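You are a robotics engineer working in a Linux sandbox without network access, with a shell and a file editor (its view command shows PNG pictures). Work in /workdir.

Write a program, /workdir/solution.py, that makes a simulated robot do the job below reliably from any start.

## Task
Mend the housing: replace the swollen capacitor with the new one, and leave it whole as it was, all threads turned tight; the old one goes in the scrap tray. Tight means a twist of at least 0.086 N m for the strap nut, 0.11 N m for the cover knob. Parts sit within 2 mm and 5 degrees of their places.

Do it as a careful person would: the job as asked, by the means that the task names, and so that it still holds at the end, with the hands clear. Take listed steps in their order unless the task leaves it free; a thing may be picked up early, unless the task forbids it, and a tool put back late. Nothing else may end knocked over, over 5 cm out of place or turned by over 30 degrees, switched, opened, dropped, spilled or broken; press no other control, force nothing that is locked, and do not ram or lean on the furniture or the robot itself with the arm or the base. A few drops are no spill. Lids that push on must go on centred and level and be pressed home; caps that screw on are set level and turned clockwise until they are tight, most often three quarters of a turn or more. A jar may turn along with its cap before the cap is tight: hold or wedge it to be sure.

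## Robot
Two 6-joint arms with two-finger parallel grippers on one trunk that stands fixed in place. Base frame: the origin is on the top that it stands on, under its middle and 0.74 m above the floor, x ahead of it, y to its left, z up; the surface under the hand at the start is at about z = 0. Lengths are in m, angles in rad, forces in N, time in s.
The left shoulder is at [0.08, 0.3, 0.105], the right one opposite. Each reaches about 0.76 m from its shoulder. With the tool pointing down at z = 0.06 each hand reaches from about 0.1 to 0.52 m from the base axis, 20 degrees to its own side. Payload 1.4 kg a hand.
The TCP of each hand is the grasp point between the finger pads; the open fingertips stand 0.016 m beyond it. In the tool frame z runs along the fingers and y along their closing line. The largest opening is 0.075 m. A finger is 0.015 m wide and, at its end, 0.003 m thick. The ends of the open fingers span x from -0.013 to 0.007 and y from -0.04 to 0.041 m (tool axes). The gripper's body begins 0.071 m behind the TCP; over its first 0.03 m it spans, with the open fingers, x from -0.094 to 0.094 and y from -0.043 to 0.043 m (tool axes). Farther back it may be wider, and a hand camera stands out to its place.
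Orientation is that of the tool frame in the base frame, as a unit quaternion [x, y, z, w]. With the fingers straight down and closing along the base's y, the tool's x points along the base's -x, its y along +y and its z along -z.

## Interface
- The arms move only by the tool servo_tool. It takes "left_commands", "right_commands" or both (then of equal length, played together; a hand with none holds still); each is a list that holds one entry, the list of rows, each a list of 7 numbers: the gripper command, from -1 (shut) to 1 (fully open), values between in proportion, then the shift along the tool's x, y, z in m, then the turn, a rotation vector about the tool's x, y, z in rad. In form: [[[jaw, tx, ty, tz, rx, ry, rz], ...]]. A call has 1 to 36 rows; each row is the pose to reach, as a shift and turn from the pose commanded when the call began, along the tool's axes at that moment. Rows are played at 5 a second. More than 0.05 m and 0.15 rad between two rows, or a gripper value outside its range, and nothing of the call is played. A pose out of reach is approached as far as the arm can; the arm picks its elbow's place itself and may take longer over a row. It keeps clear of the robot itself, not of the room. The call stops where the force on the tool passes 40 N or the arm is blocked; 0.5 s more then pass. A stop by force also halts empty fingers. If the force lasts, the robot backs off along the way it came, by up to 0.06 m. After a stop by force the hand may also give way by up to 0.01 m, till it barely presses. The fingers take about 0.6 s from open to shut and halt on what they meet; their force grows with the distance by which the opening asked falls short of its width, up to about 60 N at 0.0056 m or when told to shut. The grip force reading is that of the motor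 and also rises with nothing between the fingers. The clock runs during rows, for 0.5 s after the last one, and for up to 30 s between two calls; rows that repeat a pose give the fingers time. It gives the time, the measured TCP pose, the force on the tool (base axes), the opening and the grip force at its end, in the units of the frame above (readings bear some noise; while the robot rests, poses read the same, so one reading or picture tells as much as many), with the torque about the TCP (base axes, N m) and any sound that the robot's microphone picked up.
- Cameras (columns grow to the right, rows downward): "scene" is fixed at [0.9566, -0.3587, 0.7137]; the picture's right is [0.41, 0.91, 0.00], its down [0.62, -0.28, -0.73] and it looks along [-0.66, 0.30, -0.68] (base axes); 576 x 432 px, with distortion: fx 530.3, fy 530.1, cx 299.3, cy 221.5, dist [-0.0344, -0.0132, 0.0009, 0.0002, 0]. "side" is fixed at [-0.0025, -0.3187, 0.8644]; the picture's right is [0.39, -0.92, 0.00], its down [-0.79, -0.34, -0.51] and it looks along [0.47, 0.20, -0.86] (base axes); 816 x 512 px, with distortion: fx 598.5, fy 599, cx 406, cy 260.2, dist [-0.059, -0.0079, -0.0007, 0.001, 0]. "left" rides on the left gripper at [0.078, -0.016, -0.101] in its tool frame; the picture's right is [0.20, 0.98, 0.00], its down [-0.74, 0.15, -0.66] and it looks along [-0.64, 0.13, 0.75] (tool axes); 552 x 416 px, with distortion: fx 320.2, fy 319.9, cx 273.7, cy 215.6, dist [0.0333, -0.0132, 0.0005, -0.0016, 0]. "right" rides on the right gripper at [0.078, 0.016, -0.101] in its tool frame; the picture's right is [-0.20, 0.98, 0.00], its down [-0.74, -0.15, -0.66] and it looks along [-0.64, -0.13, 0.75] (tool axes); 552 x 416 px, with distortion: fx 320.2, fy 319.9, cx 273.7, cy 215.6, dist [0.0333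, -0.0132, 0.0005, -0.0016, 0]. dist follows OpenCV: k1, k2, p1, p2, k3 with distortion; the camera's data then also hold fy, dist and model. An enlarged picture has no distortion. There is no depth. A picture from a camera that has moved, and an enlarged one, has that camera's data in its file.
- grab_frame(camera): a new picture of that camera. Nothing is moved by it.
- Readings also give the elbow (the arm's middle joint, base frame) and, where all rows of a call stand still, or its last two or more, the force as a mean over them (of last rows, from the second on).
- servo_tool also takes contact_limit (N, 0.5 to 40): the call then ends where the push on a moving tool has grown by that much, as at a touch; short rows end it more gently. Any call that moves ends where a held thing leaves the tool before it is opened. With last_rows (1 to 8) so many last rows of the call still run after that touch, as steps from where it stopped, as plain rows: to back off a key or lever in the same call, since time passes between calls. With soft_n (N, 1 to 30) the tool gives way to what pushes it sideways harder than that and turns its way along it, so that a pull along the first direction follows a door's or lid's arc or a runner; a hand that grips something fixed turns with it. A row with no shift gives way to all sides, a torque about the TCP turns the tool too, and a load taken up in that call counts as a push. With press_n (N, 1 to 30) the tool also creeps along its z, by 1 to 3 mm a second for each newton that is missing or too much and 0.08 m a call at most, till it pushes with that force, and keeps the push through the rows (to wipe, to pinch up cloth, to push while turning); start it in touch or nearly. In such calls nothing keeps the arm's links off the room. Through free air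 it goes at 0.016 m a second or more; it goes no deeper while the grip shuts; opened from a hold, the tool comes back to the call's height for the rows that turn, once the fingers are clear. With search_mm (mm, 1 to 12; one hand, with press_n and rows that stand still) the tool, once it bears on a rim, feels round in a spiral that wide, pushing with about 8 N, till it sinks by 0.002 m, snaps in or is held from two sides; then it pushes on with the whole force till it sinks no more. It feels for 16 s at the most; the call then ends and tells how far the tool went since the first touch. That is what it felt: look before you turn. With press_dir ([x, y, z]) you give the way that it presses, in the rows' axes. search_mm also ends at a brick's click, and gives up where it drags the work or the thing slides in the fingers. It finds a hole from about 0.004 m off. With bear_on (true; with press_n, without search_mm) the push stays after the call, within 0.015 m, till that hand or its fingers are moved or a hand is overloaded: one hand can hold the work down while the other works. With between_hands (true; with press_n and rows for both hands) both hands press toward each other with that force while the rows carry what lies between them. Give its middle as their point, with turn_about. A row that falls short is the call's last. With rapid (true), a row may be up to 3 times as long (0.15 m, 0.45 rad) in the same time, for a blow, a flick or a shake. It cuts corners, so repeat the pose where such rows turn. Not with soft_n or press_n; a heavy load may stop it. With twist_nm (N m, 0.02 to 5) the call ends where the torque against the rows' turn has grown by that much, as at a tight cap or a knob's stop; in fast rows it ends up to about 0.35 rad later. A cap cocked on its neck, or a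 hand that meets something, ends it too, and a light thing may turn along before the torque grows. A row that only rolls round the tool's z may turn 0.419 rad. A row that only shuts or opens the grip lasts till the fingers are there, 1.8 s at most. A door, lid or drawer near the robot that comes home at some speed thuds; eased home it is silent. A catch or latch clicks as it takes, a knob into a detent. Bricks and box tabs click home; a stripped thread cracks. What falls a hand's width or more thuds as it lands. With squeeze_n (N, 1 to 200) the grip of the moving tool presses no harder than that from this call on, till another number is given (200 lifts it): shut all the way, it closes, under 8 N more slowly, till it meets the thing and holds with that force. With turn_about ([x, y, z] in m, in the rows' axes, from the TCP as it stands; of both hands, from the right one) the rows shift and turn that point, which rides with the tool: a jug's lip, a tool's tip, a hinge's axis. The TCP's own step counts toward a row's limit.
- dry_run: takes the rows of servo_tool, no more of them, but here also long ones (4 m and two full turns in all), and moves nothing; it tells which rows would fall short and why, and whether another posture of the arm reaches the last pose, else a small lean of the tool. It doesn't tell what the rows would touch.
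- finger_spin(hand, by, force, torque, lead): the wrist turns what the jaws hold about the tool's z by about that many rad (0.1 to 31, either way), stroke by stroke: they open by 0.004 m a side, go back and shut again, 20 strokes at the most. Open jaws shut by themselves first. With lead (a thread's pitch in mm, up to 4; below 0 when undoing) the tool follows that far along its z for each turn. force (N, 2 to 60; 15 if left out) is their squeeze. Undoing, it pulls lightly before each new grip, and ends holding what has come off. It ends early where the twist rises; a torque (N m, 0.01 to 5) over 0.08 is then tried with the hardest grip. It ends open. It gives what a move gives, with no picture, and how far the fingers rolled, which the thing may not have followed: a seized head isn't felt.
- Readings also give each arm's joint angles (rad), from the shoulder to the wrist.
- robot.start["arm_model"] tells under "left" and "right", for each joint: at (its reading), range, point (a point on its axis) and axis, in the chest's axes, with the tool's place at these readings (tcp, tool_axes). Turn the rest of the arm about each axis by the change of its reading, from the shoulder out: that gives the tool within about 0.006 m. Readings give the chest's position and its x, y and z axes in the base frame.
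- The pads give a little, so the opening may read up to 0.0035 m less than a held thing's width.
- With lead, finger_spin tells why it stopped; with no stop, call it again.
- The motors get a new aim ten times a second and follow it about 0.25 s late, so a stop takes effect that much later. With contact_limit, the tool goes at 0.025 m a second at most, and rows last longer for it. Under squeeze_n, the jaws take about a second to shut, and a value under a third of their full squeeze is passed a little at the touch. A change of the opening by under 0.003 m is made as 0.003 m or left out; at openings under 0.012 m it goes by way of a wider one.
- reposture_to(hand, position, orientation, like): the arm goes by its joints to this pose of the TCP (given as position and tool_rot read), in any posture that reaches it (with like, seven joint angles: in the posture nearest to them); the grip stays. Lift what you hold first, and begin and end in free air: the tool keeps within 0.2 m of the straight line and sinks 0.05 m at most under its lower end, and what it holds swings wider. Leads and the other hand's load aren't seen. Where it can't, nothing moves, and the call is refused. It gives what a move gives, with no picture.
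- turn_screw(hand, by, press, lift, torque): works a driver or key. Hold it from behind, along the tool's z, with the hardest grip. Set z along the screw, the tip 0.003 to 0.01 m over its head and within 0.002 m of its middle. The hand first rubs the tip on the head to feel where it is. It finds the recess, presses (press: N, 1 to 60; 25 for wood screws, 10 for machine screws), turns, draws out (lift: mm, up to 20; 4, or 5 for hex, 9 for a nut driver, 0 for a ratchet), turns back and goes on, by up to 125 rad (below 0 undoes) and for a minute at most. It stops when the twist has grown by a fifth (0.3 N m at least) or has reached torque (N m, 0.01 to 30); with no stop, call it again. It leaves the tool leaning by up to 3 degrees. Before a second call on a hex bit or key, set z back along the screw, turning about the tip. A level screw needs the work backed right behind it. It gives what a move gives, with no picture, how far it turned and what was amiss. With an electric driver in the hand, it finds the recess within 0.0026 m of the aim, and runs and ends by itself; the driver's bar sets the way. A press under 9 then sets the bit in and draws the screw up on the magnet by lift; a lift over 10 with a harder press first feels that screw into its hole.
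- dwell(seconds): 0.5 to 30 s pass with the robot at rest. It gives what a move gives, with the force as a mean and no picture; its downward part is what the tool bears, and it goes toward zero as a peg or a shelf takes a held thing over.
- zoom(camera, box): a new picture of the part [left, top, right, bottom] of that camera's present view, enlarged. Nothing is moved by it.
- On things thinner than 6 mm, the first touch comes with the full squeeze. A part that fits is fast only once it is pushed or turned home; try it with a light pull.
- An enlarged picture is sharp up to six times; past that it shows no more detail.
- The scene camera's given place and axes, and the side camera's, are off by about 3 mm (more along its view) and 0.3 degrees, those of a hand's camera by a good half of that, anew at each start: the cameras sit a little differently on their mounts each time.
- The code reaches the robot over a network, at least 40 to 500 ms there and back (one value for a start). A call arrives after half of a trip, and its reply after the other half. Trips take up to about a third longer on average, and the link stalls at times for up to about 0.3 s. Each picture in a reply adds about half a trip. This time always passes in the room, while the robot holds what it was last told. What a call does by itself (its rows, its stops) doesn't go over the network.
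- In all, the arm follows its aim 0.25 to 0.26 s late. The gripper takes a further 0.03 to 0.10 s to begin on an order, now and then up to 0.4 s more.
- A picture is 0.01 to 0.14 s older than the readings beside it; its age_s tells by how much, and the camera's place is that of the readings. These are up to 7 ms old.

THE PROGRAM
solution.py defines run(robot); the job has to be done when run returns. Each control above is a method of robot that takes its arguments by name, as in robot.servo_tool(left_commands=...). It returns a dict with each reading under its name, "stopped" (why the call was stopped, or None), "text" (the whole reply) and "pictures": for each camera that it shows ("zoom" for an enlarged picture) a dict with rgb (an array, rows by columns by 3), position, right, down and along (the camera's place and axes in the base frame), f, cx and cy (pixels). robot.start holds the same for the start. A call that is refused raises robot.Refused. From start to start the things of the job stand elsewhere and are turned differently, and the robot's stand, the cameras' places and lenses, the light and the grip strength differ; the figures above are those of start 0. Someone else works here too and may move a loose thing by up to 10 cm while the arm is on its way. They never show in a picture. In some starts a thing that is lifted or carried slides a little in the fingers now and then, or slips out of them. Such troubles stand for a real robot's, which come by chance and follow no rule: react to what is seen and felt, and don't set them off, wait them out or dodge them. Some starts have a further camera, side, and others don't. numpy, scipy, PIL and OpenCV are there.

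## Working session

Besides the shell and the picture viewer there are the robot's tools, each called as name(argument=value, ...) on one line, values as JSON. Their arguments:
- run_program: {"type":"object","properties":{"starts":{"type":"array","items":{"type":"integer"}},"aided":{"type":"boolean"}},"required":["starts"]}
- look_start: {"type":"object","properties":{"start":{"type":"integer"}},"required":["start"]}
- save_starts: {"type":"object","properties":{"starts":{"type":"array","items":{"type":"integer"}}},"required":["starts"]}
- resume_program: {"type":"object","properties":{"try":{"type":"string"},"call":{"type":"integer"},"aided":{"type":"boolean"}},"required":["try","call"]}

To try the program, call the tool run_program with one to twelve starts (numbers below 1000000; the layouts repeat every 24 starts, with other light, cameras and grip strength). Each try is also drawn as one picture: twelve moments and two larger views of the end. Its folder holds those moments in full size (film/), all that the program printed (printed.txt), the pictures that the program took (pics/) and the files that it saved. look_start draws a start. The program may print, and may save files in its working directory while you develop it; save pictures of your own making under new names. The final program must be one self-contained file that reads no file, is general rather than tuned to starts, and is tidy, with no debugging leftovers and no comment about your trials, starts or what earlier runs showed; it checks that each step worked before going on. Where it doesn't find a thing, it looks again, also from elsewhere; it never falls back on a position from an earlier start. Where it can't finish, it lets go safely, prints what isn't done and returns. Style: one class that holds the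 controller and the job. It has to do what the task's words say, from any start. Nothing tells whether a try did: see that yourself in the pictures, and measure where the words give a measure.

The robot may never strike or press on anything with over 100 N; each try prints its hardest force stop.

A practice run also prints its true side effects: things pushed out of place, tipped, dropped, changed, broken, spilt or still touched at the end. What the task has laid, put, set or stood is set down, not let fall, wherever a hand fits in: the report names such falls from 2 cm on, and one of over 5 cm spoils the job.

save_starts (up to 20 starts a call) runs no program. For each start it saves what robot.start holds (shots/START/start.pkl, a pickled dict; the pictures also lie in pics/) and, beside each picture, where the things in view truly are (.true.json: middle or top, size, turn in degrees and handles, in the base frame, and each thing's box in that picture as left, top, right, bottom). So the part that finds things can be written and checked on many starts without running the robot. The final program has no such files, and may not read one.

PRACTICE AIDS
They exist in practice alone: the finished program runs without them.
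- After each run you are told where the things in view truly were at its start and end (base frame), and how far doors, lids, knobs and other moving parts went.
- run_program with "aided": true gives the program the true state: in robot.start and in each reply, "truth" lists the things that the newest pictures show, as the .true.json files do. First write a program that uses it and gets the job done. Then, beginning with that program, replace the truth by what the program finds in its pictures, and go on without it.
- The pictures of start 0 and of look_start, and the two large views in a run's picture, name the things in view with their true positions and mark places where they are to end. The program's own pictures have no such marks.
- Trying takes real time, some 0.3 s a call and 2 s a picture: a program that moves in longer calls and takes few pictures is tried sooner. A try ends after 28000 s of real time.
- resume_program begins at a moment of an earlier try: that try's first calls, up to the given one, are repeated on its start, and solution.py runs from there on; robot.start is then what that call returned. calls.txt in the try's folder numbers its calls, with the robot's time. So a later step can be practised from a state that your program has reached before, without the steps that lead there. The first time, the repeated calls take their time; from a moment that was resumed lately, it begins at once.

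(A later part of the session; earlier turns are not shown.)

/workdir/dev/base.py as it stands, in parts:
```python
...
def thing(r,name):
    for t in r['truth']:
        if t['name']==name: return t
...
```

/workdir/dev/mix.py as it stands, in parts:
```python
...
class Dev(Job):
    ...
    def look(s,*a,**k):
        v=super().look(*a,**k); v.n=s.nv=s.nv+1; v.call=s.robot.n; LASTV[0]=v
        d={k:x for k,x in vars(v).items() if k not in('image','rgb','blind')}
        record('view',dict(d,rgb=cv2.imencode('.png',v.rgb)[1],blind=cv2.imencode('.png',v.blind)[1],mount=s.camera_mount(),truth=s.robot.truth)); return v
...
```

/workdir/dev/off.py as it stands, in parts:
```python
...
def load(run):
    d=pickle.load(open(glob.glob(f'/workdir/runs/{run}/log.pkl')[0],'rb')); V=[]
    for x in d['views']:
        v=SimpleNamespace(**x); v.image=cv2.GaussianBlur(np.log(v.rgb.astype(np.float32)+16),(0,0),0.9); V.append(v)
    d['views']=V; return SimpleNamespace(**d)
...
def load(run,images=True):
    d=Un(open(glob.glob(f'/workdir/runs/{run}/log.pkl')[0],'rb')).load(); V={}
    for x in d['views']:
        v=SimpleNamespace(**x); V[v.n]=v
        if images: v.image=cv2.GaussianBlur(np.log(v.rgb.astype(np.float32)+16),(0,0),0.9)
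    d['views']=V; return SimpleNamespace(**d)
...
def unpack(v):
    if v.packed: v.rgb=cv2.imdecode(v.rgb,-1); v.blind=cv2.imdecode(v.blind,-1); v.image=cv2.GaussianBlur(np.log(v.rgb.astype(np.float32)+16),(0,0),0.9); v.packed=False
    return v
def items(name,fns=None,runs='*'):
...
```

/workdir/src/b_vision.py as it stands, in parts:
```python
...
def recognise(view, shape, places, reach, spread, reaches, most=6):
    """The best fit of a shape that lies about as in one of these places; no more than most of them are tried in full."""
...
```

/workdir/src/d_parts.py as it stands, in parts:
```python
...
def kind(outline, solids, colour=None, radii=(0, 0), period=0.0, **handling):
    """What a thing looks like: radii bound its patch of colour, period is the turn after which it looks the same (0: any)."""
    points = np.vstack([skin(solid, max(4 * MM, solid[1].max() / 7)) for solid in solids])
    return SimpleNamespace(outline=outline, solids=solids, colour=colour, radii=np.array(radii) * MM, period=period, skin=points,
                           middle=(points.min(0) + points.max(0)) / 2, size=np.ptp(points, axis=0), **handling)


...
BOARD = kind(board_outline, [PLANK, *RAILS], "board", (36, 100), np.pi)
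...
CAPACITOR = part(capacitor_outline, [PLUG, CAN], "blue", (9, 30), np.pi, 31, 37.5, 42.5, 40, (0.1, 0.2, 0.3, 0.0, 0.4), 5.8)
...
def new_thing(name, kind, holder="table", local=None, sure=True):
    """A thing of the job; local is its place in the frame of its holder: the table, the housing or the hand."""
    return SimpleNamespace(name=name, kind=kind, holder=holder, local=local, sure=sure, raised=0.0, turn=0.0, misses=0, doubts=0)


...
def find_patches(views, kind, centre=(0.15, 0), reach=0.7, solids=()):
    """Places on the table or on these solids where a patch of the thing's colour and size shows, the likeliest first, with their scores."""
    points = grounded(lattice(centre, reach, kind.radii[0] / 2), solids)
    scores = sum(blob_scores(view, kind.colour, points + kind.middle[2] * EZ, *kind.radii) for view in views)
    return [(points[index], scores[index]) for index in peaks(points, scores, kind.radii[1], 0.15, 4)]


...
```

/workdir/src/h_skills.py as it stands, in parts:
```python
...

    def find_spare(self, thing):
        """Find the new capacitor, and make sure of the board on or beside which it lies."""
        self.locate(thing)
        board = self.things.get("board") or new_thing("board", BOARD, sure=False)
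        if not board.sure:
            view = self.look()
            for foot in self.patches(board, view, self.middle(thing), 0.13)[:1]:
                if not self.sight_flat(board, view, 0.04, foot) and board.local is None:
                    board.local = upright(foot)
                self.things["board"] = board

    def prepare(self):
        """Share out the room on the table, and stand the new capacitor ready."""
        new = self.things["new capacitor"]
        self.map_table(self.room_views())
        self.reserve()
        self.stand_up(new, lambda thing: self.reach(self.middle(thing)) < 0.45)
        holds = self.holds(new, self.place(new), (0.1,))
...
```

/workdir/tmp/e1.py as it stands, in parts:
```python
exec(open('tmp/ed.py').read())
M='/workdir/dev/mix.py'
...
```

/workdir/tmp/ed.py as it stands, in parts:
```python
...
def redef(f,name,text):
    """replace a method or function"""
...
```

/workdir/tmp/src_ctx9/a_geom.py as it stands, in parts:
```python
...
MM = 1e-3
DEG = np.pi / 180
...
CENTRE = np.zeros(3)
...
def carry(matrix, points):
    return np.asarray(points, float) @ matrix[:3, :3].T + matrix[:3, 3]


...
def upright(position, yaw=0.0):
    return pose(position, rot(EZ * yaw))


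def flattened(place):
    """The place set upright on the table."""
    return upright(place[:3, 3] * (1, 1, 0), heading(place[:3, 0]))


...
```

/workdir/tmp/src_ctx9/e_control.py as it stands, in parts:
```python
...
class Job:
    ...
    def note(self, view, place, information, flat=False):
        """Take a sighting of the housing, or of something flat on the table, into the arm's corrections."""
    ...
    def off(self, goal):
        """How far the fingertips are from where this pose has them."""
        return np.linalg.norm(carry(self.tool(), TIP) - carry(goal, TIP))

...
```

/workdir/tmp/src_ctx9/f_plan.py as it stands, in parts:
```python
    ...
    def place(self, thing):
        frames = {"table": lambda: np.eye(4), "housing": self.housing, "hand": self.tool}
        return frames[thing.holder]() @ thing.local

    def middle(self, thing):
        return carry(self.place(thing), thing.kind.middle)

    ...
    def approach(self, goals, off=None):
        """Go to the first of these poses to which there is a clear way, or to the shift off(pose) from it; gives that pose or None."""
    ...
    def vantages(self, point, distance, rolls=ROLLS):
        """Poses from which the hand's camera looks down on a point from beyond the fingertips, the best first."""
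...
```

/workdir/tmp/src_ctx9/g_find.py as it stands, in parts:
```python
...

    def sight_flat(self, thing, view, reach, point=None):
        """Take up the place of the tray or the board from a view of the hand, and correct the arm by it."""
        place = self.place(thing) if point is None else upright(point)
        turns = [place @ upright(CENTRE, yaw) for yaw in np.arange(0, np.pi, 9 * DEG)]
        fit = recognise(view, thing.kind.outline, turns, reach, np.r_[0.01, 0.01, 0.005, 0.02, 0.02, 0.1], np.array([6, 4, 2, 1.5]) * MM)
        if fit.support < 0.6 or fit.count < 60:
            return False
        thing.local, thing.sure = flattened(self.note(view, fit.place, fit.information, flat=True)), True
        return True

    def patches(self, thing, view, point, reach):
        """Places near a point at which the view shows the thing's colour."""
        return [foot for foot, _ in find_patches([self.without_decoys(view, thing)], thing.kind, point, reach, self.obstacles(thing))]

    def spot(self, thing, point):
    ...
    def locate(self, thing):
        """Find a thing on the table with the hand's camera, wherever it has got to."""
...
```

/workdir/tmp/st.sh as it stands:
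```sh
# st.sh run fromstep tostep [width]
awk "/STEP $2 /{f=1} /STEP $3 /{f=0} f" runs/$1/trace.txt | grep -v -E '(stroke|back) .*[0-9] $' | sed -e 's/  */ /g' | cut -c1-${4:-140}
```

```bash
cd /workdir && du -sh runs; df -h . | tail -1; bash tmp/st.sh 040_start104 0 5 | head -60; echo; bash tmp/st.sh 040_start99 0 5 | head -30
```

```text
5.4G	runs
/dev/vda        252G  7.5G   74G  10% /
0 0 == STEP 0 find the things real 0
2 0 == STEP 1 choose an arm real 25
3 13 == STEP 2 measure the housing real 29
6 17 find_camera sup 1.00 n84 v1
7 17 sight_housing housing d[-1.5 0.6 0. ] r[0. 0. 0.] sup 0.92 n131 v2 err[ 1. -5. -1.] mis 0
9 21 sight_housing housing d[-0.7 1. 0. ] r[0. 0. 0.] sup 0.97 n135 v3 err[-0. -4. -1.] mis 1
11 27 sight_housing housing d[-0.6 -0.3 0. ] r[0. 0. 0.1] sup 0.96 n135 v4 err[-1. -4. -1.] mis 1
13 30 sight_housing housing d[-0. 0.7 0. ] r[ 0. 0. -0.1] sup 0.94 n130 v5 err[-1. -3. -1.] mis 1
13 30 == STEP 3 find the new capacitor real 39
16 41 sight_flat False board d[0. 0. 0.] r[0. 0. 0.] sup 0.41 n271 v6 err[ 24. -74. 0.]
17 41 make_out new capacitor d[-26.4 -0.7 31.6] r[75.9 73.9 62.4] sup 0.98 n136 v7 err[-6. -6. 6.] tilt 98/97
17 41 spot new capacitor d[-26.4 -0.7 31.6] r[75.9 73.9 62.4] err[-6. -6. 6.] tilt 98/97
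18 41 sight_flat False board d[0. 0. 0.] r[0. 0. 0.] sup 0.46 n262 v8 err[ 24. -74. 0.]
18 41 == STEP 4 stand the new capacitor ready real 55
24 54 sight new capacitor d[ 2.2 -0.3 -3. ] r[ 0.9 -1.5 -0.5] sup 1.00 n102 v9 err[-3. -6. 3.] tilt 97/97
27 56 sight new capacitor d[0. 0. 0.] r[-0. 0. 0.] sup 1.00 n102 v10 err[-3. -6. 3.] tilt 97/97
35 67 MISS gap 53.0/37.5
37 69 !! Mishap the fingers missed the new capacitor @ prepare>stand_up>pick>missed>missed
43 79 sight_flat False board d[0. 0. 0.] r[0. 0. 0.] sup 0.41 n270 v11 err[ 24. -74. 0.]
44 79 make_out new capacitor d[-1.7 0.5 3.6] r[-1.7 1.1 0.8] sup 0.98 n136 v12 err[-5. -5. 7.] tilt 98/97
44 79 spot new capacitor d[-1.7 0.5 3.6] r[-1.7 1.1 0.8] err[-5. -5. 7.] tilt 98/97
49 90 sight new capacitor d[ 2.5 -0.7 -3.4] r[ 1.8 -1.4 -0.7] sup 1.00 n102 v13 err[-3. -6. 4.] tilt 97/97
52 93 sight new capacitor d[-0.1 0.2 -0.2] r[0.1 0.1 0. ] sup 1.00 n102 v14 err[-3. -6. 3.] tilt 97/97
60 103 MISS gap 57.1/37.5
62 106 !! Mishap the fingers missed the new capacitor @ prepare>stand_up>pick>missed>missed
68 115 sight_flat False board d[0. 0. 0.] r[0. 0. 0.] sup 0.41 n269 v15 err[ 24. -74. 0.]
69 115 make_out new capacitor d[-2.2 0.2 3.4] r[-1.8 1.5 0.7] sup 0.98 n136 v16 err[-5. -6. 6.] tilt 98/97
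69 115 spot new capacitor d[-2.2 0.2 3.4] r[-1.8 1.5 0.7] err[-5. -6. 6.] tilt 98/97
72 121 sight new capacitor d[-0.7 0.2 -0. ] r[ 1.2 0.7 -0.4] sup 0.89 n130 v17 err[-6. -5. 6.] tilt 99/97
74 123 sight new capacitor d[0.5 0.4 0.5] r[ 0.2 -0. -0.2] sup 1.00 n128 v18 err[-5. -5. 7.] tilt 99/97
78 128 grasp new capacitor lean 1 r 217
79 130 gap 37.2/37.5
81 132 sight_held new capacitor d[-1.2 0.1 0. ] r[ 0. -0.2 -0.2] sup 1.00 n90 v19
83 144 sight_held new capacitor d[-0.2 0.1 0.4] r[0. 0.8 0.1] sup 1.00 n87 v20
85 148 press 4 -> 1.2 off [-1.3 0.8] F [-0.1 0.8 8.9] <genexpr>
85 148 release new capacitor table [201.5 190.9 11. ] tilt 89
89 152 sight new capacitor d[-0.1 0.8 0.7] r[-0.1 -1.2 -0.5] sup 0.98 n130 v21 err[-4. -0. 2.] tilt 90/90
92 157 sight new capacitor d[ 0.5 -2.3 0.3] r[-0.2 0.4 0.3] sup 1.00 n102 v22 err[-4. -2. 2.] tilt 89/90
94 159 sight new capacitor d[-0.6 -0.1 -0.1] r[-0.1 -0.1 -0.2] sup 1.00 n102 v23 err[-5. -2. 2.] tilt 90/90
98 165 grasp new capacitor lean 49 r 163
99 167 gap 37.2/37.5
101 169 sight_held new capacitor d[0.8 0.2 0.3] r[-0. 2.1 0. ] sup 1.00 n51 v24
103 174 sight_held new capacitor d[ 0.1 -0. 0.2] r[-0. 0.6 -0. ] sup 1.00 n52 v25
105 178 press 4 -> 1.0 off [-4.3 -0.3] F [-0.4 -0.2 3.2] <genexpr>
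105 178 release new capacitor table [245.1 144.5 1.2] tilt 0
109 182 sight new capacitor d[-2.5 0.3 -1.8] r[0. 0. 0.2] sup 1.00 n102 v26 err[-6. -0. -1.]

0 0 == STEP 0 find the things real 0
2 0 == STEP 1 choose an arm real 24
2 0 == STEP 2 measure the housing real 24
5 11 find_camera sup 0.96 n84 v1
6 11 sight_housing housing d[ 2.6 -1. 0. ] r[ 0. 0. -0.] sup 0.98 n133 v2 err[-1. 0. -1.] mis 0
8 15 sight_housing housing d[-0.4 -0.1 0. ] r[ 0. 0. -0.] sup 0.98 n134 v3 err[-2. 0. -1.] mis 1
10 20 sight_housing housing d[-0.3 0.1 0. ] r[0. 0. 0.] sup 0.97 n131 v4 err[-2. 0. -1.] mis 0
12 23 sight_housing housing d[ 0.1 -0.1 0. ] r[0. 0. 0.] sup 0.98 n130 v5 err[-2. 0. -1.] mis 0
12 23 == STEP 3 find the new capacitor real 36
17 27 make_out new capacitor d[24. 13. 10.6] r[ 67.9 -68.5 -51.8] sup 0.90 n136 v8 err[ 1. 0. -6.] tilt 92/90
17 27 spot new capacitor d[24. 13. 10.6] r[ 67.9 -68.5 -51.8] err[ 1. 0. -6.] tilt 92/90
18 27 == END
```

```bash
cd /workdir && cat tmp/s.py | head -20; python3 tmp/s.py 2 1.2 040_start104 6 8 11 15
```

```text
exec(open('/workdir/dev/off.py').read())
ims=[]; r=None
for k in sys.argv[3:]:
    if '_start' in k: r=glob.glob(f'/workdir/runs/{k}')[0]; tag=k.split('start')[1]; continue
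    f=glob.glob(f'{r}/v{int(k):03d}.jpg' if k.isdigit() else f'{r}/{k}')
    if not f: print('none',k); continue
    im=cv2.imread(f[0])[...,::-1]; ims.append(label(cv2.resize(im,(552,int(552*im.shape[0]/im.shape[1])),interpolation=cv2.INTER_AREA),tag+':'+k))
mont(ims,int(sys.argv[1]),scale=float(sys.argv[2]))
```

View /workdir/tmp/a.png

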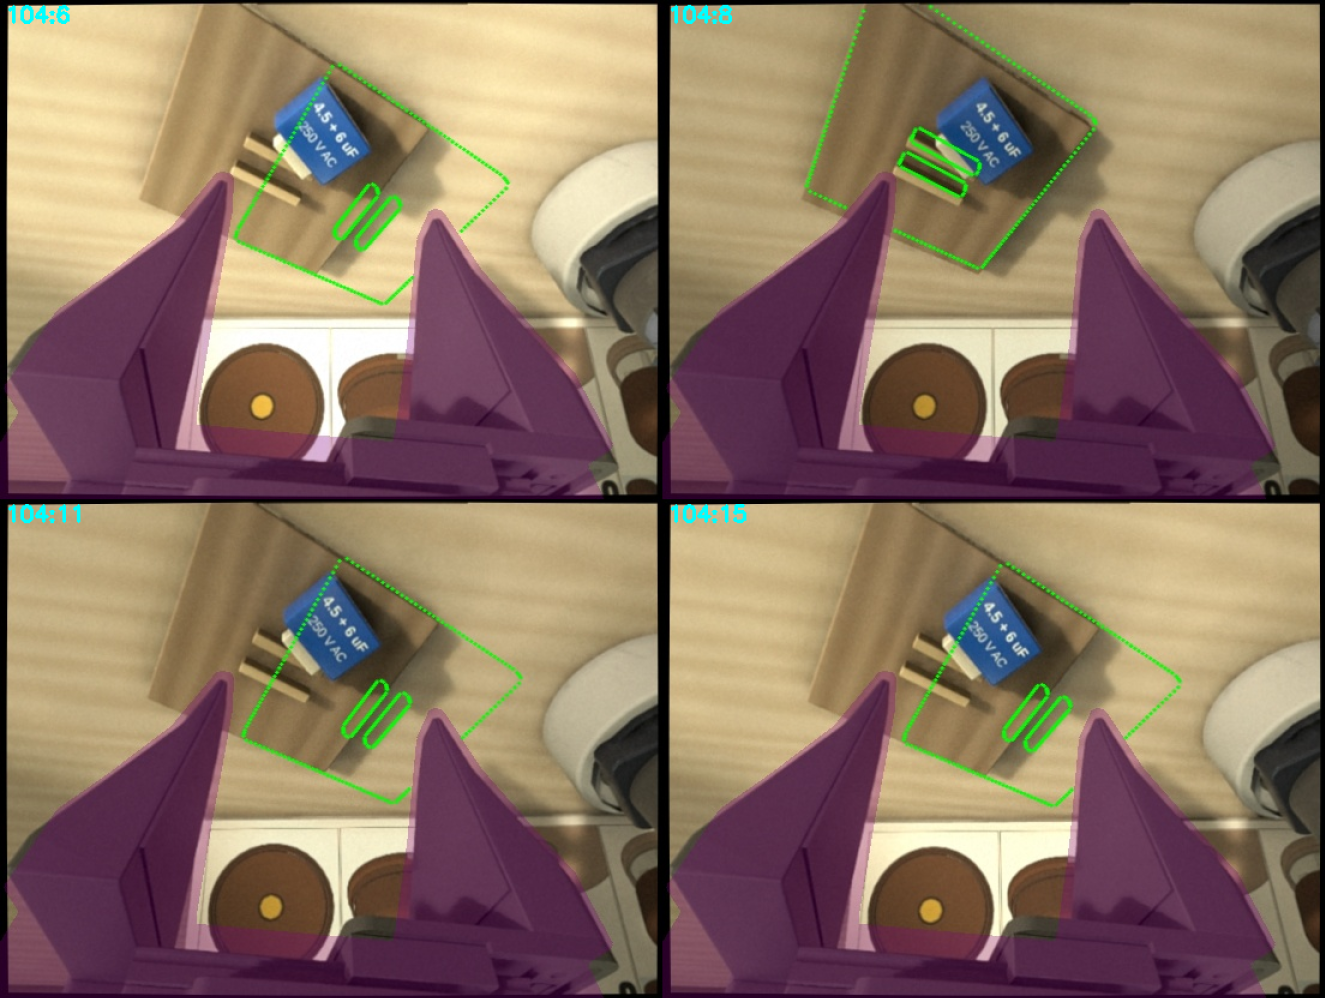

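```bash
cd /workdir && cat > tmp/bd.py <<'EOF'
exec(open('/workdir/dev/off.py').read())
import os
for r in sorted(glob.glob('runs/0[34][089]_start*')):
    run=os.path.basename(r); d=load(run,False)
    S=[s for s in d.sights if s.fn=='spot' and s.name=='new capacitor'][:1]
    if not S: continue
    # first wide view after the housing study
    vs=[v for v in d.views.values() if v.n<=S[0].v and tuple(v.size)==(552,416) and abs(v.focal[0]-320)<25]
    if not vs: print(run,'noview'); continue
    v=unpack(vs[-1]); T=[t for n,t in v.truth.items() if 'board' in n or 'rest' in n or 'holder' in n]
    if not T: print(run,list(v.truth)); continue
    t=np.array(T[0]['centre'])*(1,1,0); cap=carry(S[0].after,CAPACITOR.middle)
    out=[]
    for foot,score in find_patches([v],BOARD,cap,0.13)[:2]:
        c=foot; o='patch %.2f e%3.0f'%(score,np.linalg.norm(foot-t)*1e3)
        for reach in (0.04,0.014):
            turns=[upright(c,yaw) for yaw in np.arange(0,np.pi,9*DEG)]
            f=recognise(v,BOARD.outline,turns,reach,np.r_[0.01,0.01,0.005,0.02,0.02,0.1],np.array([6,4,2,1.5])*MM); c=f.place[:3,3]*(1,1,0)
            o+=' | %.2f n%d e%3.0f'%(f.support,f.count,np.linalg.norm(c-t)*1e3)
        out.append(o)
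    print(run,v.n,' || '.join(out))
EOF
python3 tmp/bd.py
```

```text
038_start108 6 patch 0.76 e 14 | 0.65 n200 e  3 | 0.71 n198 e  2
038_start116 6 patch 0.42 e 54 | 0.43 n219 e 30 | 0.42 n218 e 30 || patch 0.41 e 78 | 0.29 n202 e 70 | 0.33 n175 e 69
038_start73 6 patch 0.73 e 22 | 0.67 n274 e  4 | 0.66 n274 e  4
038_start80 6 patch 0.65 e604 | 0.20 n250 e561 | 0.76 n261 e546 || patch 0.47 e513 | 0.47 n277 e542 | 0.75 n261 e546
038_start98 6 patch 0.63 e 40 | 0.34 n231 e 80 | 0.36 n272 e 91 || patch 0.17 e199 | 0.04 n173 e238 | 0.14 n145 e239
038_start99 6 patch 0.91 e 15 | 0.60 n247 e  4 | 0.66 n246 e  5
040_start103 6 patch 0.89 e 21 | 0.79 n267 e  5 | 0.79 n267 e  5 || patch 0.18 e 90 | 0.41 n255 e 47 | 0.40 n241 e 54
040_start104 6 patch 0.80 e 29 | 0.45 n262 e  6 | 0.74 n265 e  9 || patch 0.28 e 91 | 0.24 n258 e 84 | 0.27 n269 e 89
040_start109 6 patch 0.71 e 22 | 0.72 n212 e  2 | 0.72 n210 e  9 || patch 0.22 e176 | 0.20 n228 e133 | 0.26 n231 e134
040_start115 6 patch 0.86 e 19 | 0.77 n185 e 11 | 0.77 n185 e 11
040_start116 6 patch 0.45 e 66 | 0.37 n202 e 31 | 0.41 n218 e 29 || patch 0.33 e 52 | 0.44 n222 e 36 | 0.46 n220 e 32
040_start119 6 patch 0.93 e 17 | 0.92 n236 e  7 | 0.92 n236 e  7
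040_start73 6 patch 0.69 e 21 | 0.67 n272 e  3 | 0.68 n274 e  4
040_start99 6 patch 0.91 e 15 | 0.56 n242 e  8 | 0.64 n246 e  3 || patch 0.19 e123 | 0.14 n147 e 82 | 0.22 n163 e 78
```

```bash
cd /workdir && cat > tmp/e2.py <<'EOF'
exec(open('tmp/ed.py').read())
redef('g','sight_flat','''
    def sight_flat(self, thing, view, reach, point=None):
        """Take up the place of the tray or the board from a view of the hand, and correct the arm by it."""
        place, fits = self.place(thing) if point is None else upright(point), []
        for span in (reach, 0.014):
            turns = [place @ upright(CENTRE, yaw) for yaw in np.arange(0, np.pi, 9 * DEG)]
            fits.append(recognise(view, thing.kind.outline, turns, span, np.r_[0.01, 0.01, 0.005, 0.02, 0.02, 0.1], np.array([6, 4, 2, 1.5]) * MM))
            place = flattened(fits[-1].place)
        fit = max(fits, key=lambda entry: entry.support)
        if fit.support < 0.6 or fit.count < 60:
            return False
        thing.local, thing.sure = flattened(self.note(view, fit.place, fit.information, flat=True)), True
        return True
''')
redef('h','find_spare','''
    def find_spare(self, thing):
        """Find the new capacitor, and make sure of the board on or beside which it lies."""
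        self.locate(thing)
        board = self.things.get("board") or new_thing("board", BOARD, sure=False)
        for count in range(2):
            if board.sure or count and self.approach(self.vantages(self.middle(board), 0.15)) is None:
                break
            view = self.look()
            feet = self.patches(board, view, self.middle(thing), 0.13)[:2]
            if not any(self.sight_flat(board, view, 0.04, foot) for foot in feet) and feet:
                if board.local is None or np.linalg.norm(self.middle(board) - feet[0]) > 0.05:
                    board.local = upright(feet[0])
            if board.local is None:
                break
            self.things["board"] = board
''')
EOF
python3 tmp/e2.py; ./mk.sh dev/mix.py; grep -n "def flattened" -A5 src/a_geom.py; cat src/c_world.py | head -60
```

```text
ok
80:def flattened(place):
81-    """The place set upright on the table."""
82-    return upright(place[:3, 3] * (1, 1, 0), heading(place[:3, 0]))
83-
84-
85-def unwound(turn, before):


# ------------------------------------------------------------------ solids and the robot's own shape

# A solid is a pose and a size: a radius for a ball, radius and height for a cylinder, or the three sides of a box.

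def drum(x, y, radius, low, high):
    return pose(np.array([x, y, (low + high) / 2]) * MM), np.array([radius, high - low]) * MM


def brick(x, y, length, width, low, high, yaw=0.0):
    return upright(np.array([x, y, (low + high) / 2]) * MM, yaw), np.array([length, width, high - low]) * MM


def grown(box, margin):
    return box[0], box[1] + 2 * margin


def distances(points, solid):
    place, size = solid
    local = (points - place[:3, 3]) @ place[:3, :3]
    if len(size) == 1:
        return np.linalg.norm(local, axis=1) - size[0]
    if len(size) == 2:
        beyond = np.c_[np.hypot(local[:, 0], local[:, 1]) - size[0], np.abs(local[:, 2]) - size[1] / 2]
    else:
        beyond = np.abs(local) - size / 2
    return np.linalg.norm(beyond.clip(0), axis=1) + beyond.max(1).clip(max=0)


def skin(solid, spacing):
    """Points on the surface of a solid."""
    place, size = solid
    half = size / 2 if len(size) == 3 else np.r_[size[0], size[0], size[-1] / len(size)]
    grid = np.stack(np.meshgrid(*(np.linspace(-1, 1, int(2 * side / spacing) + 2) for side in half)), -1).reshape(-1, 3)
    grid = grid[np.abs(grid).max(1) == 1]
    if len(size) < 3:
        curved = grid[:, :4 - len(size)]
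        curved[:] = unit(curved) * np.abs(curved).max(1, keepdims=True)
    return carry(place, grid * half)


def clearance(points, solids, horizon=0.03):
    """The least distance from these points to the solids, as far as it is under the horizon."""
    low, high = points.min(0) - horizon, points.max(0) + horizon
    least = horizon
    for place, size in solids:
        half = np.abs(place[:3, :3]) @ (size / 2 if len(size) == 3 else np.r_[size[0], size[0], size[-1] / len(size)])
        if (place[:3, 3] + half > low).all() and (place[:3, 3] - half < high).all():
            near = points[(np.abs(points - place[:3, 3]) < half + least).all(1)]
            least = min(least, distances(near, (place, size)).min(initial=least))
    return least


def grounded(points, solids):
    """Points of the table, raised onto those solids over them that are low enough to lie on."""
    heights = np.zeros(len(points))
    for solid in solids:
        top = solid[0][2, 3] + solid[1][-1] / 2
        if top < 0.016:
```

run_program(starts=[99,103,121,122,123,124,125,126,127,128], aided=true)

```text
start 99: the program ran to its end; ended at 1320 s after 746 calls; force stops 0; side effects: none; picture: runs/041_start99/film.png
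truly, at the start (base frame, m): brown switch housing middle [0.427, 0.221, 0.049], turned -173.0 degrees; housing cover middle [0.427, 0.221, 0.052], turned -173.0 degrees; new capacitor middle [0.121, 0.164, 0.016], turned -79.0 degrees; cover knob middle [0.427, 0.221, 0.097], turned -173.0 degrees; scrap top [0.644, 0.054, 0.004], turned 174.0 degrees; switch housing leaflet middle [0.412, -0.138, 0.133], turned 177.0 degrees; spares board middle [0.156, 0.074, 0.01], turned 170.0 degrees; scrap tray middle [0.644, 0.054, 0.015], turned 174.0 degrees
truly, at the end (base frame, m): brown switch housing middle [0.426, 0.221, 0.049], turned -173.0 degrees; housing cover middle [0.426, 0.221, 0.052], turned -169.0 degrees; new capacitor middle [0.423, 0.252, 0.037], turned -173.0 degrees; cover knob middle [0.426, 0.221, 0.097], turned -125.0 degrees; swollen capacitor middle [0.649, 0.047, 0.014], turned -113.0 degrees; scrap top [0.644, 0.054, 0.004], turned 174.0 degrees; switch housing leaflet middle [0.412, -0.138, 0.133], turned 177.0 degrees; spares board middle [0.156, 0.074, 0.01], turned 170.0 degrees; scrap tray middle [0.644, 0.054, 0.015], turned 174.0 degrees
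Trying again: the new capacitor is not where it was.
Trying again: the fingers missed the new capacitor.
Trying again: the new capacitor does not go onto its seat.
The capacitor is replaced and the housing is closed and tight.

start 103: the program ran to its end; ended at 1147 s after 627 calls; force stops 0; side effects: none; picture: runs/041_start103/film.png
truly, at the start (base frame, m): brown switch housing middle [0.4, -0.245, 0.049], turned 16.0 degrees; housing cover middle [0.4, -0.245, 0.052], turned 16.0 degrees; new capacitor middle [0.653, 0.001, 0.015], turned 68.0 degrees; cover knob middle [0.4, -0.245, 0.097], turned 16.0 degrees; scrap top [0.19, -0.117, 0.004], turned -13.0 degrees; switch housing leaflet middle [0.341, 0.111, 0.133], turned 4.0 degrees; scrap tray middle [0.19, -0.117, 0.015], turned -13.0 degrees; spares board middle [0.67, -0.089, 0.01], turned -16.0 degrees
truly, at the end (base frame, m): brown switch housing middle [0.4, -0.246, 0.049], turned 16.0 degrees; housing cover middle [0.4, -0.246, 0.052], turned 31.0 degrees; new capacitor middle [0.409, -0.275, 0.037], turned 16.0 degrees; cover knob middle [0.4, -0.246, 0.097], turned -39.0 degrees; swollen capacitor middle [0.187, -0.118, 0.023], turned -34.0 degrees; scrap top [0.19, -0.117, 0.004], turned -13.0 degrees; switch housing leaflet middle [0.341, 0.111, 0.133], turned 4.0 degrees; scrap tray middle [0.19, -0.117, 0.015], turned -13.0 degrees
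The capacitor is replaced and the housing is closed and tight.

start 121: the program ran to its end; ended at 1259 s after 740 calls; force stops 0; side effects: none; picture: runs/041_start121/film.png
truly, at the start (base frame, m): brown switch housing middle [0.389, 0.142, 0.049], turned 165.0 degrees; housing cover middle [0.389, 0.142, 0.052], turned 165.0 degrees; new capacitor middle [0.177, 0.089, 0.021], turned 120.0 degrees; cover knob middle [0.389, 0.142, 0.097], turned 165.0 degrees; scrap top [0.641, 0.111, 0.004], turned 171.0 degrees; switch housing leaflet middle [0.493, -0.099, 0.133], turned 179.0 degrees; scrap tray middle [0.641, 0.111, 0.015], turned 171.0 degrees; spares board middle [0.187, 0.046, 0.01], turned -158.0 degrees
truly, at the end (base frame, m): brown switch housing middle [0.389, 0.142, 0.049], turned 165.0 degrees; capacitor strap middle [0.397, 0.173, 0.062], turned 165.0 degrees; housing cover middle [0.389, 0.142, 0.052], turned 168.0 degrees; new capacitor middle [0.398, 0.172, 0.037], turned -15.0 degrees; strap nut middle [0.427, 0.164, 0.064], turned -61.0 degrees; strap nut middle [0.367, 0.18, 0.064], turned -62.0 degrees; cover knob middle [0.389, 0.142, 0.097], turned -83.0 degrees; swollen capacitor middle [0.615, 0.125, 0.014], turned -115.0 degrees; scrap top [0.641, 0.111, 0.004], turned 171.0 degrees; switch housing leaflet middle [0.493, -0.099, 0.133], turned 179.0 degrees; spares board middle [0.187, 0.046, 0.01], turned -158.0 degrees; scrap tray middle [0.641, 0.111, 0.015], turned 171.0 degrees
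Trying again: a place is out of the arm's reach.
Trying again: the new capacitor does not go onto its seat.
Trying again: the cover is not where it was.
The capacitor is replaced and the housing is closed and tight.

start 122: the program ran to its end; ended at 1326 s after 675 calls; force stops 0; side effects: none; picture: runs/041_start122/film.png
truly, at the start (base frame, m): brown switch housing middle [0.352, -0.219, 0.049], turned 27.0 degrees; housing cover middle [0.352, -0.219, 0.052], turned 27.0 degrees; new capacitor middle [0.666, -0.16, 0.017], turned -8.0 degrees; cover knob middle [0.352, -0.219, 0.097], turned 27.0 degrees; scrap top [0.151, -0.096, 0.004], turned -16.0 degrees; switch housing leaflet middle [0.492, 0.151, 0.133], turned 2.0 degrees; scrap tray middle [0.151, -0.096, 0.015], turned -16.0 degrees; spares board middle [0.71, -0.092, 0.01], turned -7.0 degrees
truly, at the end (base frame, m): brown switch housing middle [0.351, -0.218, 0.049], turned 26.0 degrees; housing cover middle [0.351, -0.218, 0.052], turned 38.0 degrees; new capacitor middle [0.365, -0.246, 0.037], turned 26.0 degrees; cover knob middle [0.351, -0.218, 0.097], turned 147.0 degrees; swollen capacitor middle [0.149, -0.097, 0.023], turned -21.0 degrees; scrap top [0.151, -0.096, 0.004], turned -16.0 degrees; switch housing leaflet middle [0.492, 0.151, 0.133], turned 2.0 degrees; scrap tray middle [0.151, -0.096, 0.015], turned -16.0 degrees
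The capacitor is replaced and the housing is closed and tight.

start 123: the program ran to its end; ended at 1298 s after 894 calls; force stops 1, the hardest at 41 N; side effects: sw finial on the floor; sw nut1 is still touched; picture: runs/041_start123/film.png
truly, at the start (base frame, m): brown switch housing middle [0.427, 0.221, 0.049], turned -173.0 degrees; housing cover middle [0.427, 0.221, 0.052], turned -173.0 degrees; new capacitor middle [0.121, 0.164, 0.016], turned -79.0 degrees; cover knob middle [0.427, 0.221, 0.097], turned -173.0 degrees; scrap top [0.644, 0.054, 0.004], turned 174.0 degrees; switch housing leaflet middle [0.412, -0.138, 0.133], turned 177.0 degrees; spares board middle [0.156, 0.074, 0.01], turned 170.0 degrees; scrap tray middle [0.644, 0.054, 0.015], turned 174.0 degrees
truly, at the end (base frame, m): brown switch housing middle [0.303, 0.341, 0.049], turned 89.0 degrees; capacitor strap middle [0.334, 0.34, 0.062], turned 88.0 degrees; housing cover middle [0.321, 0.083, 0.036], turned 162.0 degrees; new capacitor middle [0.334, 0.34, 0.037], turned 89.0 degrees; strap nut middle [0.418, 0.341, 0.006], turned -98.0 degrees; strap nut middle [0.314, 0.353, 0.202], turned -94.0 degrees; cover knob middle [0.313, 0.21, -0.731], turned -117.0 degrees; swollen capacitor middle [0.645, 0.055, 0.014], turned -110.0 degrees; scrap top [0.644, 0.054, 0.004], turned 174.0 degrees; switch housing leaflet middle [0.412, -0.138, 0.133], turned 177.0 degrees; spares board middle [0.156, 0.074, 0.01], turned 170.0 degrees; scrap tray middle [0.644, 0.054, 0.015], turned 174.0 degrees
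Trying again: the nut 2 slipped out of the fingers.
Trying again: the nut 2 does not stay upright.
Trying again: the nut 2 does not stay upright.
Trying again: the nut 2 does not go onto its seat.
Trying again: the nut 2 does not go onto its seat.
Trying again: the nut 2 slipped out of the fingers.
Trying again: the nut 2 slipped out of the fingers.
Trying again: the nut 2 slipped out of the fingers.
Trying again: a place is out of the arm's reach.
Stopped: a place is out of the arm's reach. Not done: fit the nut 2; fit the nut 1; fit the cover; fit the knob; clear the hands.

start 124: the program ran to its end; ended at 1274 s after 626 calls; force stops 0; side effects: none; picture: runs/041_start124/film.png
truly, at the start (base frame, m): brown switch housing middle [0.337, 0.157, 0.049], turned -173.0 degrees; housing cover middle [0.337, 0.157, 0.052], turned -173.0 degrees; new capacitor middle [0.192, 0.096, 0.021], turned -38.0 degrees; cover knob middle [0.337, 0.157, 0.097], turned -173.0 degrees; scrap top [0.648, 0.101, 0.004], turned -180.0 degrees; switch housing leaflet middle [0.464, -0.147, 0.133], turned 168.0 degrees; spares board middle [0.147, 0.115, 0.01], turned -168.0 degrees; scrap tray middle [0.648, 0.101, 0.015], turned -180.0 degrees
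truly, at the end (base frame, m): brown switch housing middle [0.336, 0.158, 0.049], turned -172.0 degrees; housing cover middle [0.336, 0.158, 0.052], turned -173.0 degrees; new capacitor middle [0.332, 0.189, 0.037], turned -172.0 degrees; cover knob middle [0.336, 0.158, 0.097], turned -45.0 degrees; swollen capacitor middle [0.624, 0.106, 0.014], turned -99.0 degrees; scrap top [0.648, 0.101, 0.004], turned -180.0 degrees; switch housing leaflet middle [0.464, -0.147, 0.133], turned 168.0 degrees; spares board middle [0.147, 0.115, 0.01], turned -168.0 degrees; scrap tray middle [0.648, 0.101, 0.015], turned -180.0 degrees
The capacitor is replaced and the housing is closed and tight.

start 125: the program ran to its end; ended at 1317 s after 693 calls; force stops 0; side effects: none; picture: runs/041_start125/film.png
truly, at the start (base frame, m): brown switch housing middle [0.4, 0.244, 0.049], turned -154.0 degrees; housing cover middle [0.4, 0.244, 0.052], turned -154.0 degrees; new capacitor middle [0.129, 0.097, 0.021], turned -90.0 degrees; cover knob middle [0.4, 0.244, 0.097], turned -154.0 degrees; scrap top [0.69, 0.108, 0.004], turned 164.0 degrees; switch housing leaflet middle [0.509, -0.142, 0.133], turned -174.0 degrees; spares board middle [0.145, 0.061, 0.01], turned -164.0 degrees; scrap tray middle [0.69, 0.108, 0.015], turned 164.0 degrees
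truly, at the end (base frame, m): brown switch housing middle [0.4, 0.245, 0.049], turned -154.0 degrees; housing cover middle [0.4, 0.245, 0.052], turned -155.0 degrees; cover knob middle [0.4, 0.245, 0.097], turned -44.0 degrees; swollen capacitor middle [0.688, 0.108, 0.014], turned -107.0 degrees; scrap top [0.69, 0.108, 0.004], turned 164.0 degrees; switch housing leaflet middle [0.509, -0.142, 0.133], turned -174.0 degrees; spares board middle [0.145, 0.061, 0.01], turned -164.0 degrees
Trying again: a move was cut short: stopped in row 4 (left hand): the held thing left the tool; the commanded pose is now the measured one.
Trying again: the knob slipped out of the fingers.
Trying again: the knob is not where it was.
The capacitor is replaced and the housing is closed and tight.

start 126: the program ran to its end; ended at 1414 s after 727 calls; force stops 0; side effects: none; picture: runs/041_start126/film.png
truly, at the start (base frame, m): brown switch housing middle [0.379, -0.174, 0.049], turned 37.0 degrees; housing cover middle [0.379, -0.174, 0.052], turned 37.0 degrees; new capacitor middle [0.732, -0.055, 0.023], turned 148.0 degrees; cover knob middle [0.379, -0.174, 0.097], turned 37.0 degrees; scrap top [0.143, -0.122, 0.004], turned -20.0 degrees; switch housing leaflet middle [0.373, 0.124, 0.133], turned 9.0 degrees; scrap tray middle [0.143, -0.122, 0.015], turned -20.0 degrees; spares board middle [0.706, -0.083, 0.01], turned 22.0 degrees
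truly, at the end (base frame, m): brown switch housing middle [0.379, -0.174, 0.049], turned 37.0 degrees; housing cover middle [0.379, -0.174, 0.052], turned 43.0 degrees; new capacitor middle [0.398, -0.199, 0.037], turned -143.0 degrees; cover knob middle [0.379, -0.174, 0.097], turned -171.0 degrees; swollen capacitor middle [0.144, -0.12, 0.023], turned -23.0 degrees; scrap top [0.143, -0.122, 0.004], turned -20.0 degrees; switch housing leaflet middle [0.373, 0.124, 0.133], turned 9.0 degrees; scrap tray middle [0.143, -0.122, 0.015], turned -20.0 degrees
Trying again: the fingers missed the new capacitor.
The capacitor is replaced and the housing is closed and tight.

start 127: the program ran to its end; ended at 1219 s after 734 calls; force stops 0; side effects: none; picture: runs/041_start127/film.png
truly, at the start (base frame, m): brown switch housing middle [0.4, -0.245, 0.049], turned 16.0 degrees; housing cover middle [0.4, -0.245, 0.052], turned 16.0 degrees; new capacitor middle [0.653, 0.001, 0.015], turned 68.0 degrees; cover knob middle [0.4, -0.245, 0.097], turned 16.0 degrees; scrap top [0.19, -0.117, 0.004], turned -13.0 degrees; switch housing leaflet middle [0.341, 0.111, 0.133], turned 4.0 degrees; scrap tray middle [0.19, -0.117, 0.015], turned -13.0 degrees; spares board middle [0.67, -0.089, 0.01], turned -16.0 degrees
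truly, at the end (base frame, m): brown switch housing middle [0.4, -0.246, 0.049], turned 15.0 degrees; capacitor strap middle [0.408, -0.276, 0.062], turned 16.0 degrees; housing cover middle [0.399, -0.246, 0.052], turned 18.0 degrees; strap nut middle [0.378, -0.284, 0.064], turned -154.0 degrees; cover knob middle [0.4, -0.246, 0.097], turned 168.0 degrees; swollen capacitor middle [0.187, -0.119, 0.023], turned -35.0 degrees; scrap top [0.19, -0.117, 0.004], turned -13.0 degrees; switch housing leaflet middle [0.341, 0.111, 0.133], turned 4.0 degrees; scrap tray middle [0.19, -0.117, 0.015], turned -13.0 degrees
Trying again: the strap is not where it was.
Trying again: the fingers missed the strap.
The capacitor is replaced and the housing is closed and tight.

start 128: the program ran to its end; ended at 1108 s after 609 calls; force stops 0; side effects: none; picture: runs/041_start128/film.png
truly, at the start (base frame, m): brown switch housing middle [0.205, 0.049, 0.049], turned 166.0 degrees; housing cover middle [0.205, 0.049, 0.052], turned 166.0 degrees; new capacitor middle [-0.107, 0.168, 0.023], turned 86.0 degrees; cover knob middle [0.205, 0.049, 0.097], turned 166.0 degrees; scrap top [0.261, -0.209, 0.004], turned 122.0 degrees; scrap tray middle [0.261, -0.209, 0.015], turned 122.0 degrees
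truly, at the end (base frame, m): brown switch housing middle [0.205, 0.049, 0.049], turned 166.0 degrees; housing cover middle [0.205, 0.049, 0.052], turned 167.0 degrees; new capacitor middle [0.213, 0.079, 0.037], turned 166.0 degrees; cover knob middle [0.205, 0.049, 0.097], turned -44.0 degrees; swollen capacitor middle [0.257, -0.194, 0.014], turned -159.0 degrees; scrap top [0.261, -0.209, 0.004], turned 122.0 degrees; scrap tray middle [0.261, -0.209, 0.015], turned 122.0 degrees; spares board middle [-0.141, 0.167, 0.01], turned 109.0 degrees; switch housing leaflet middle [-0.185, -0.096, 0.133], turned 140.0 degrees
Trying again: the fingers missed the new capacitor.
Trying again: the cover is not where it was.
The capacitor is replaced and the housing is closed and tight.
```

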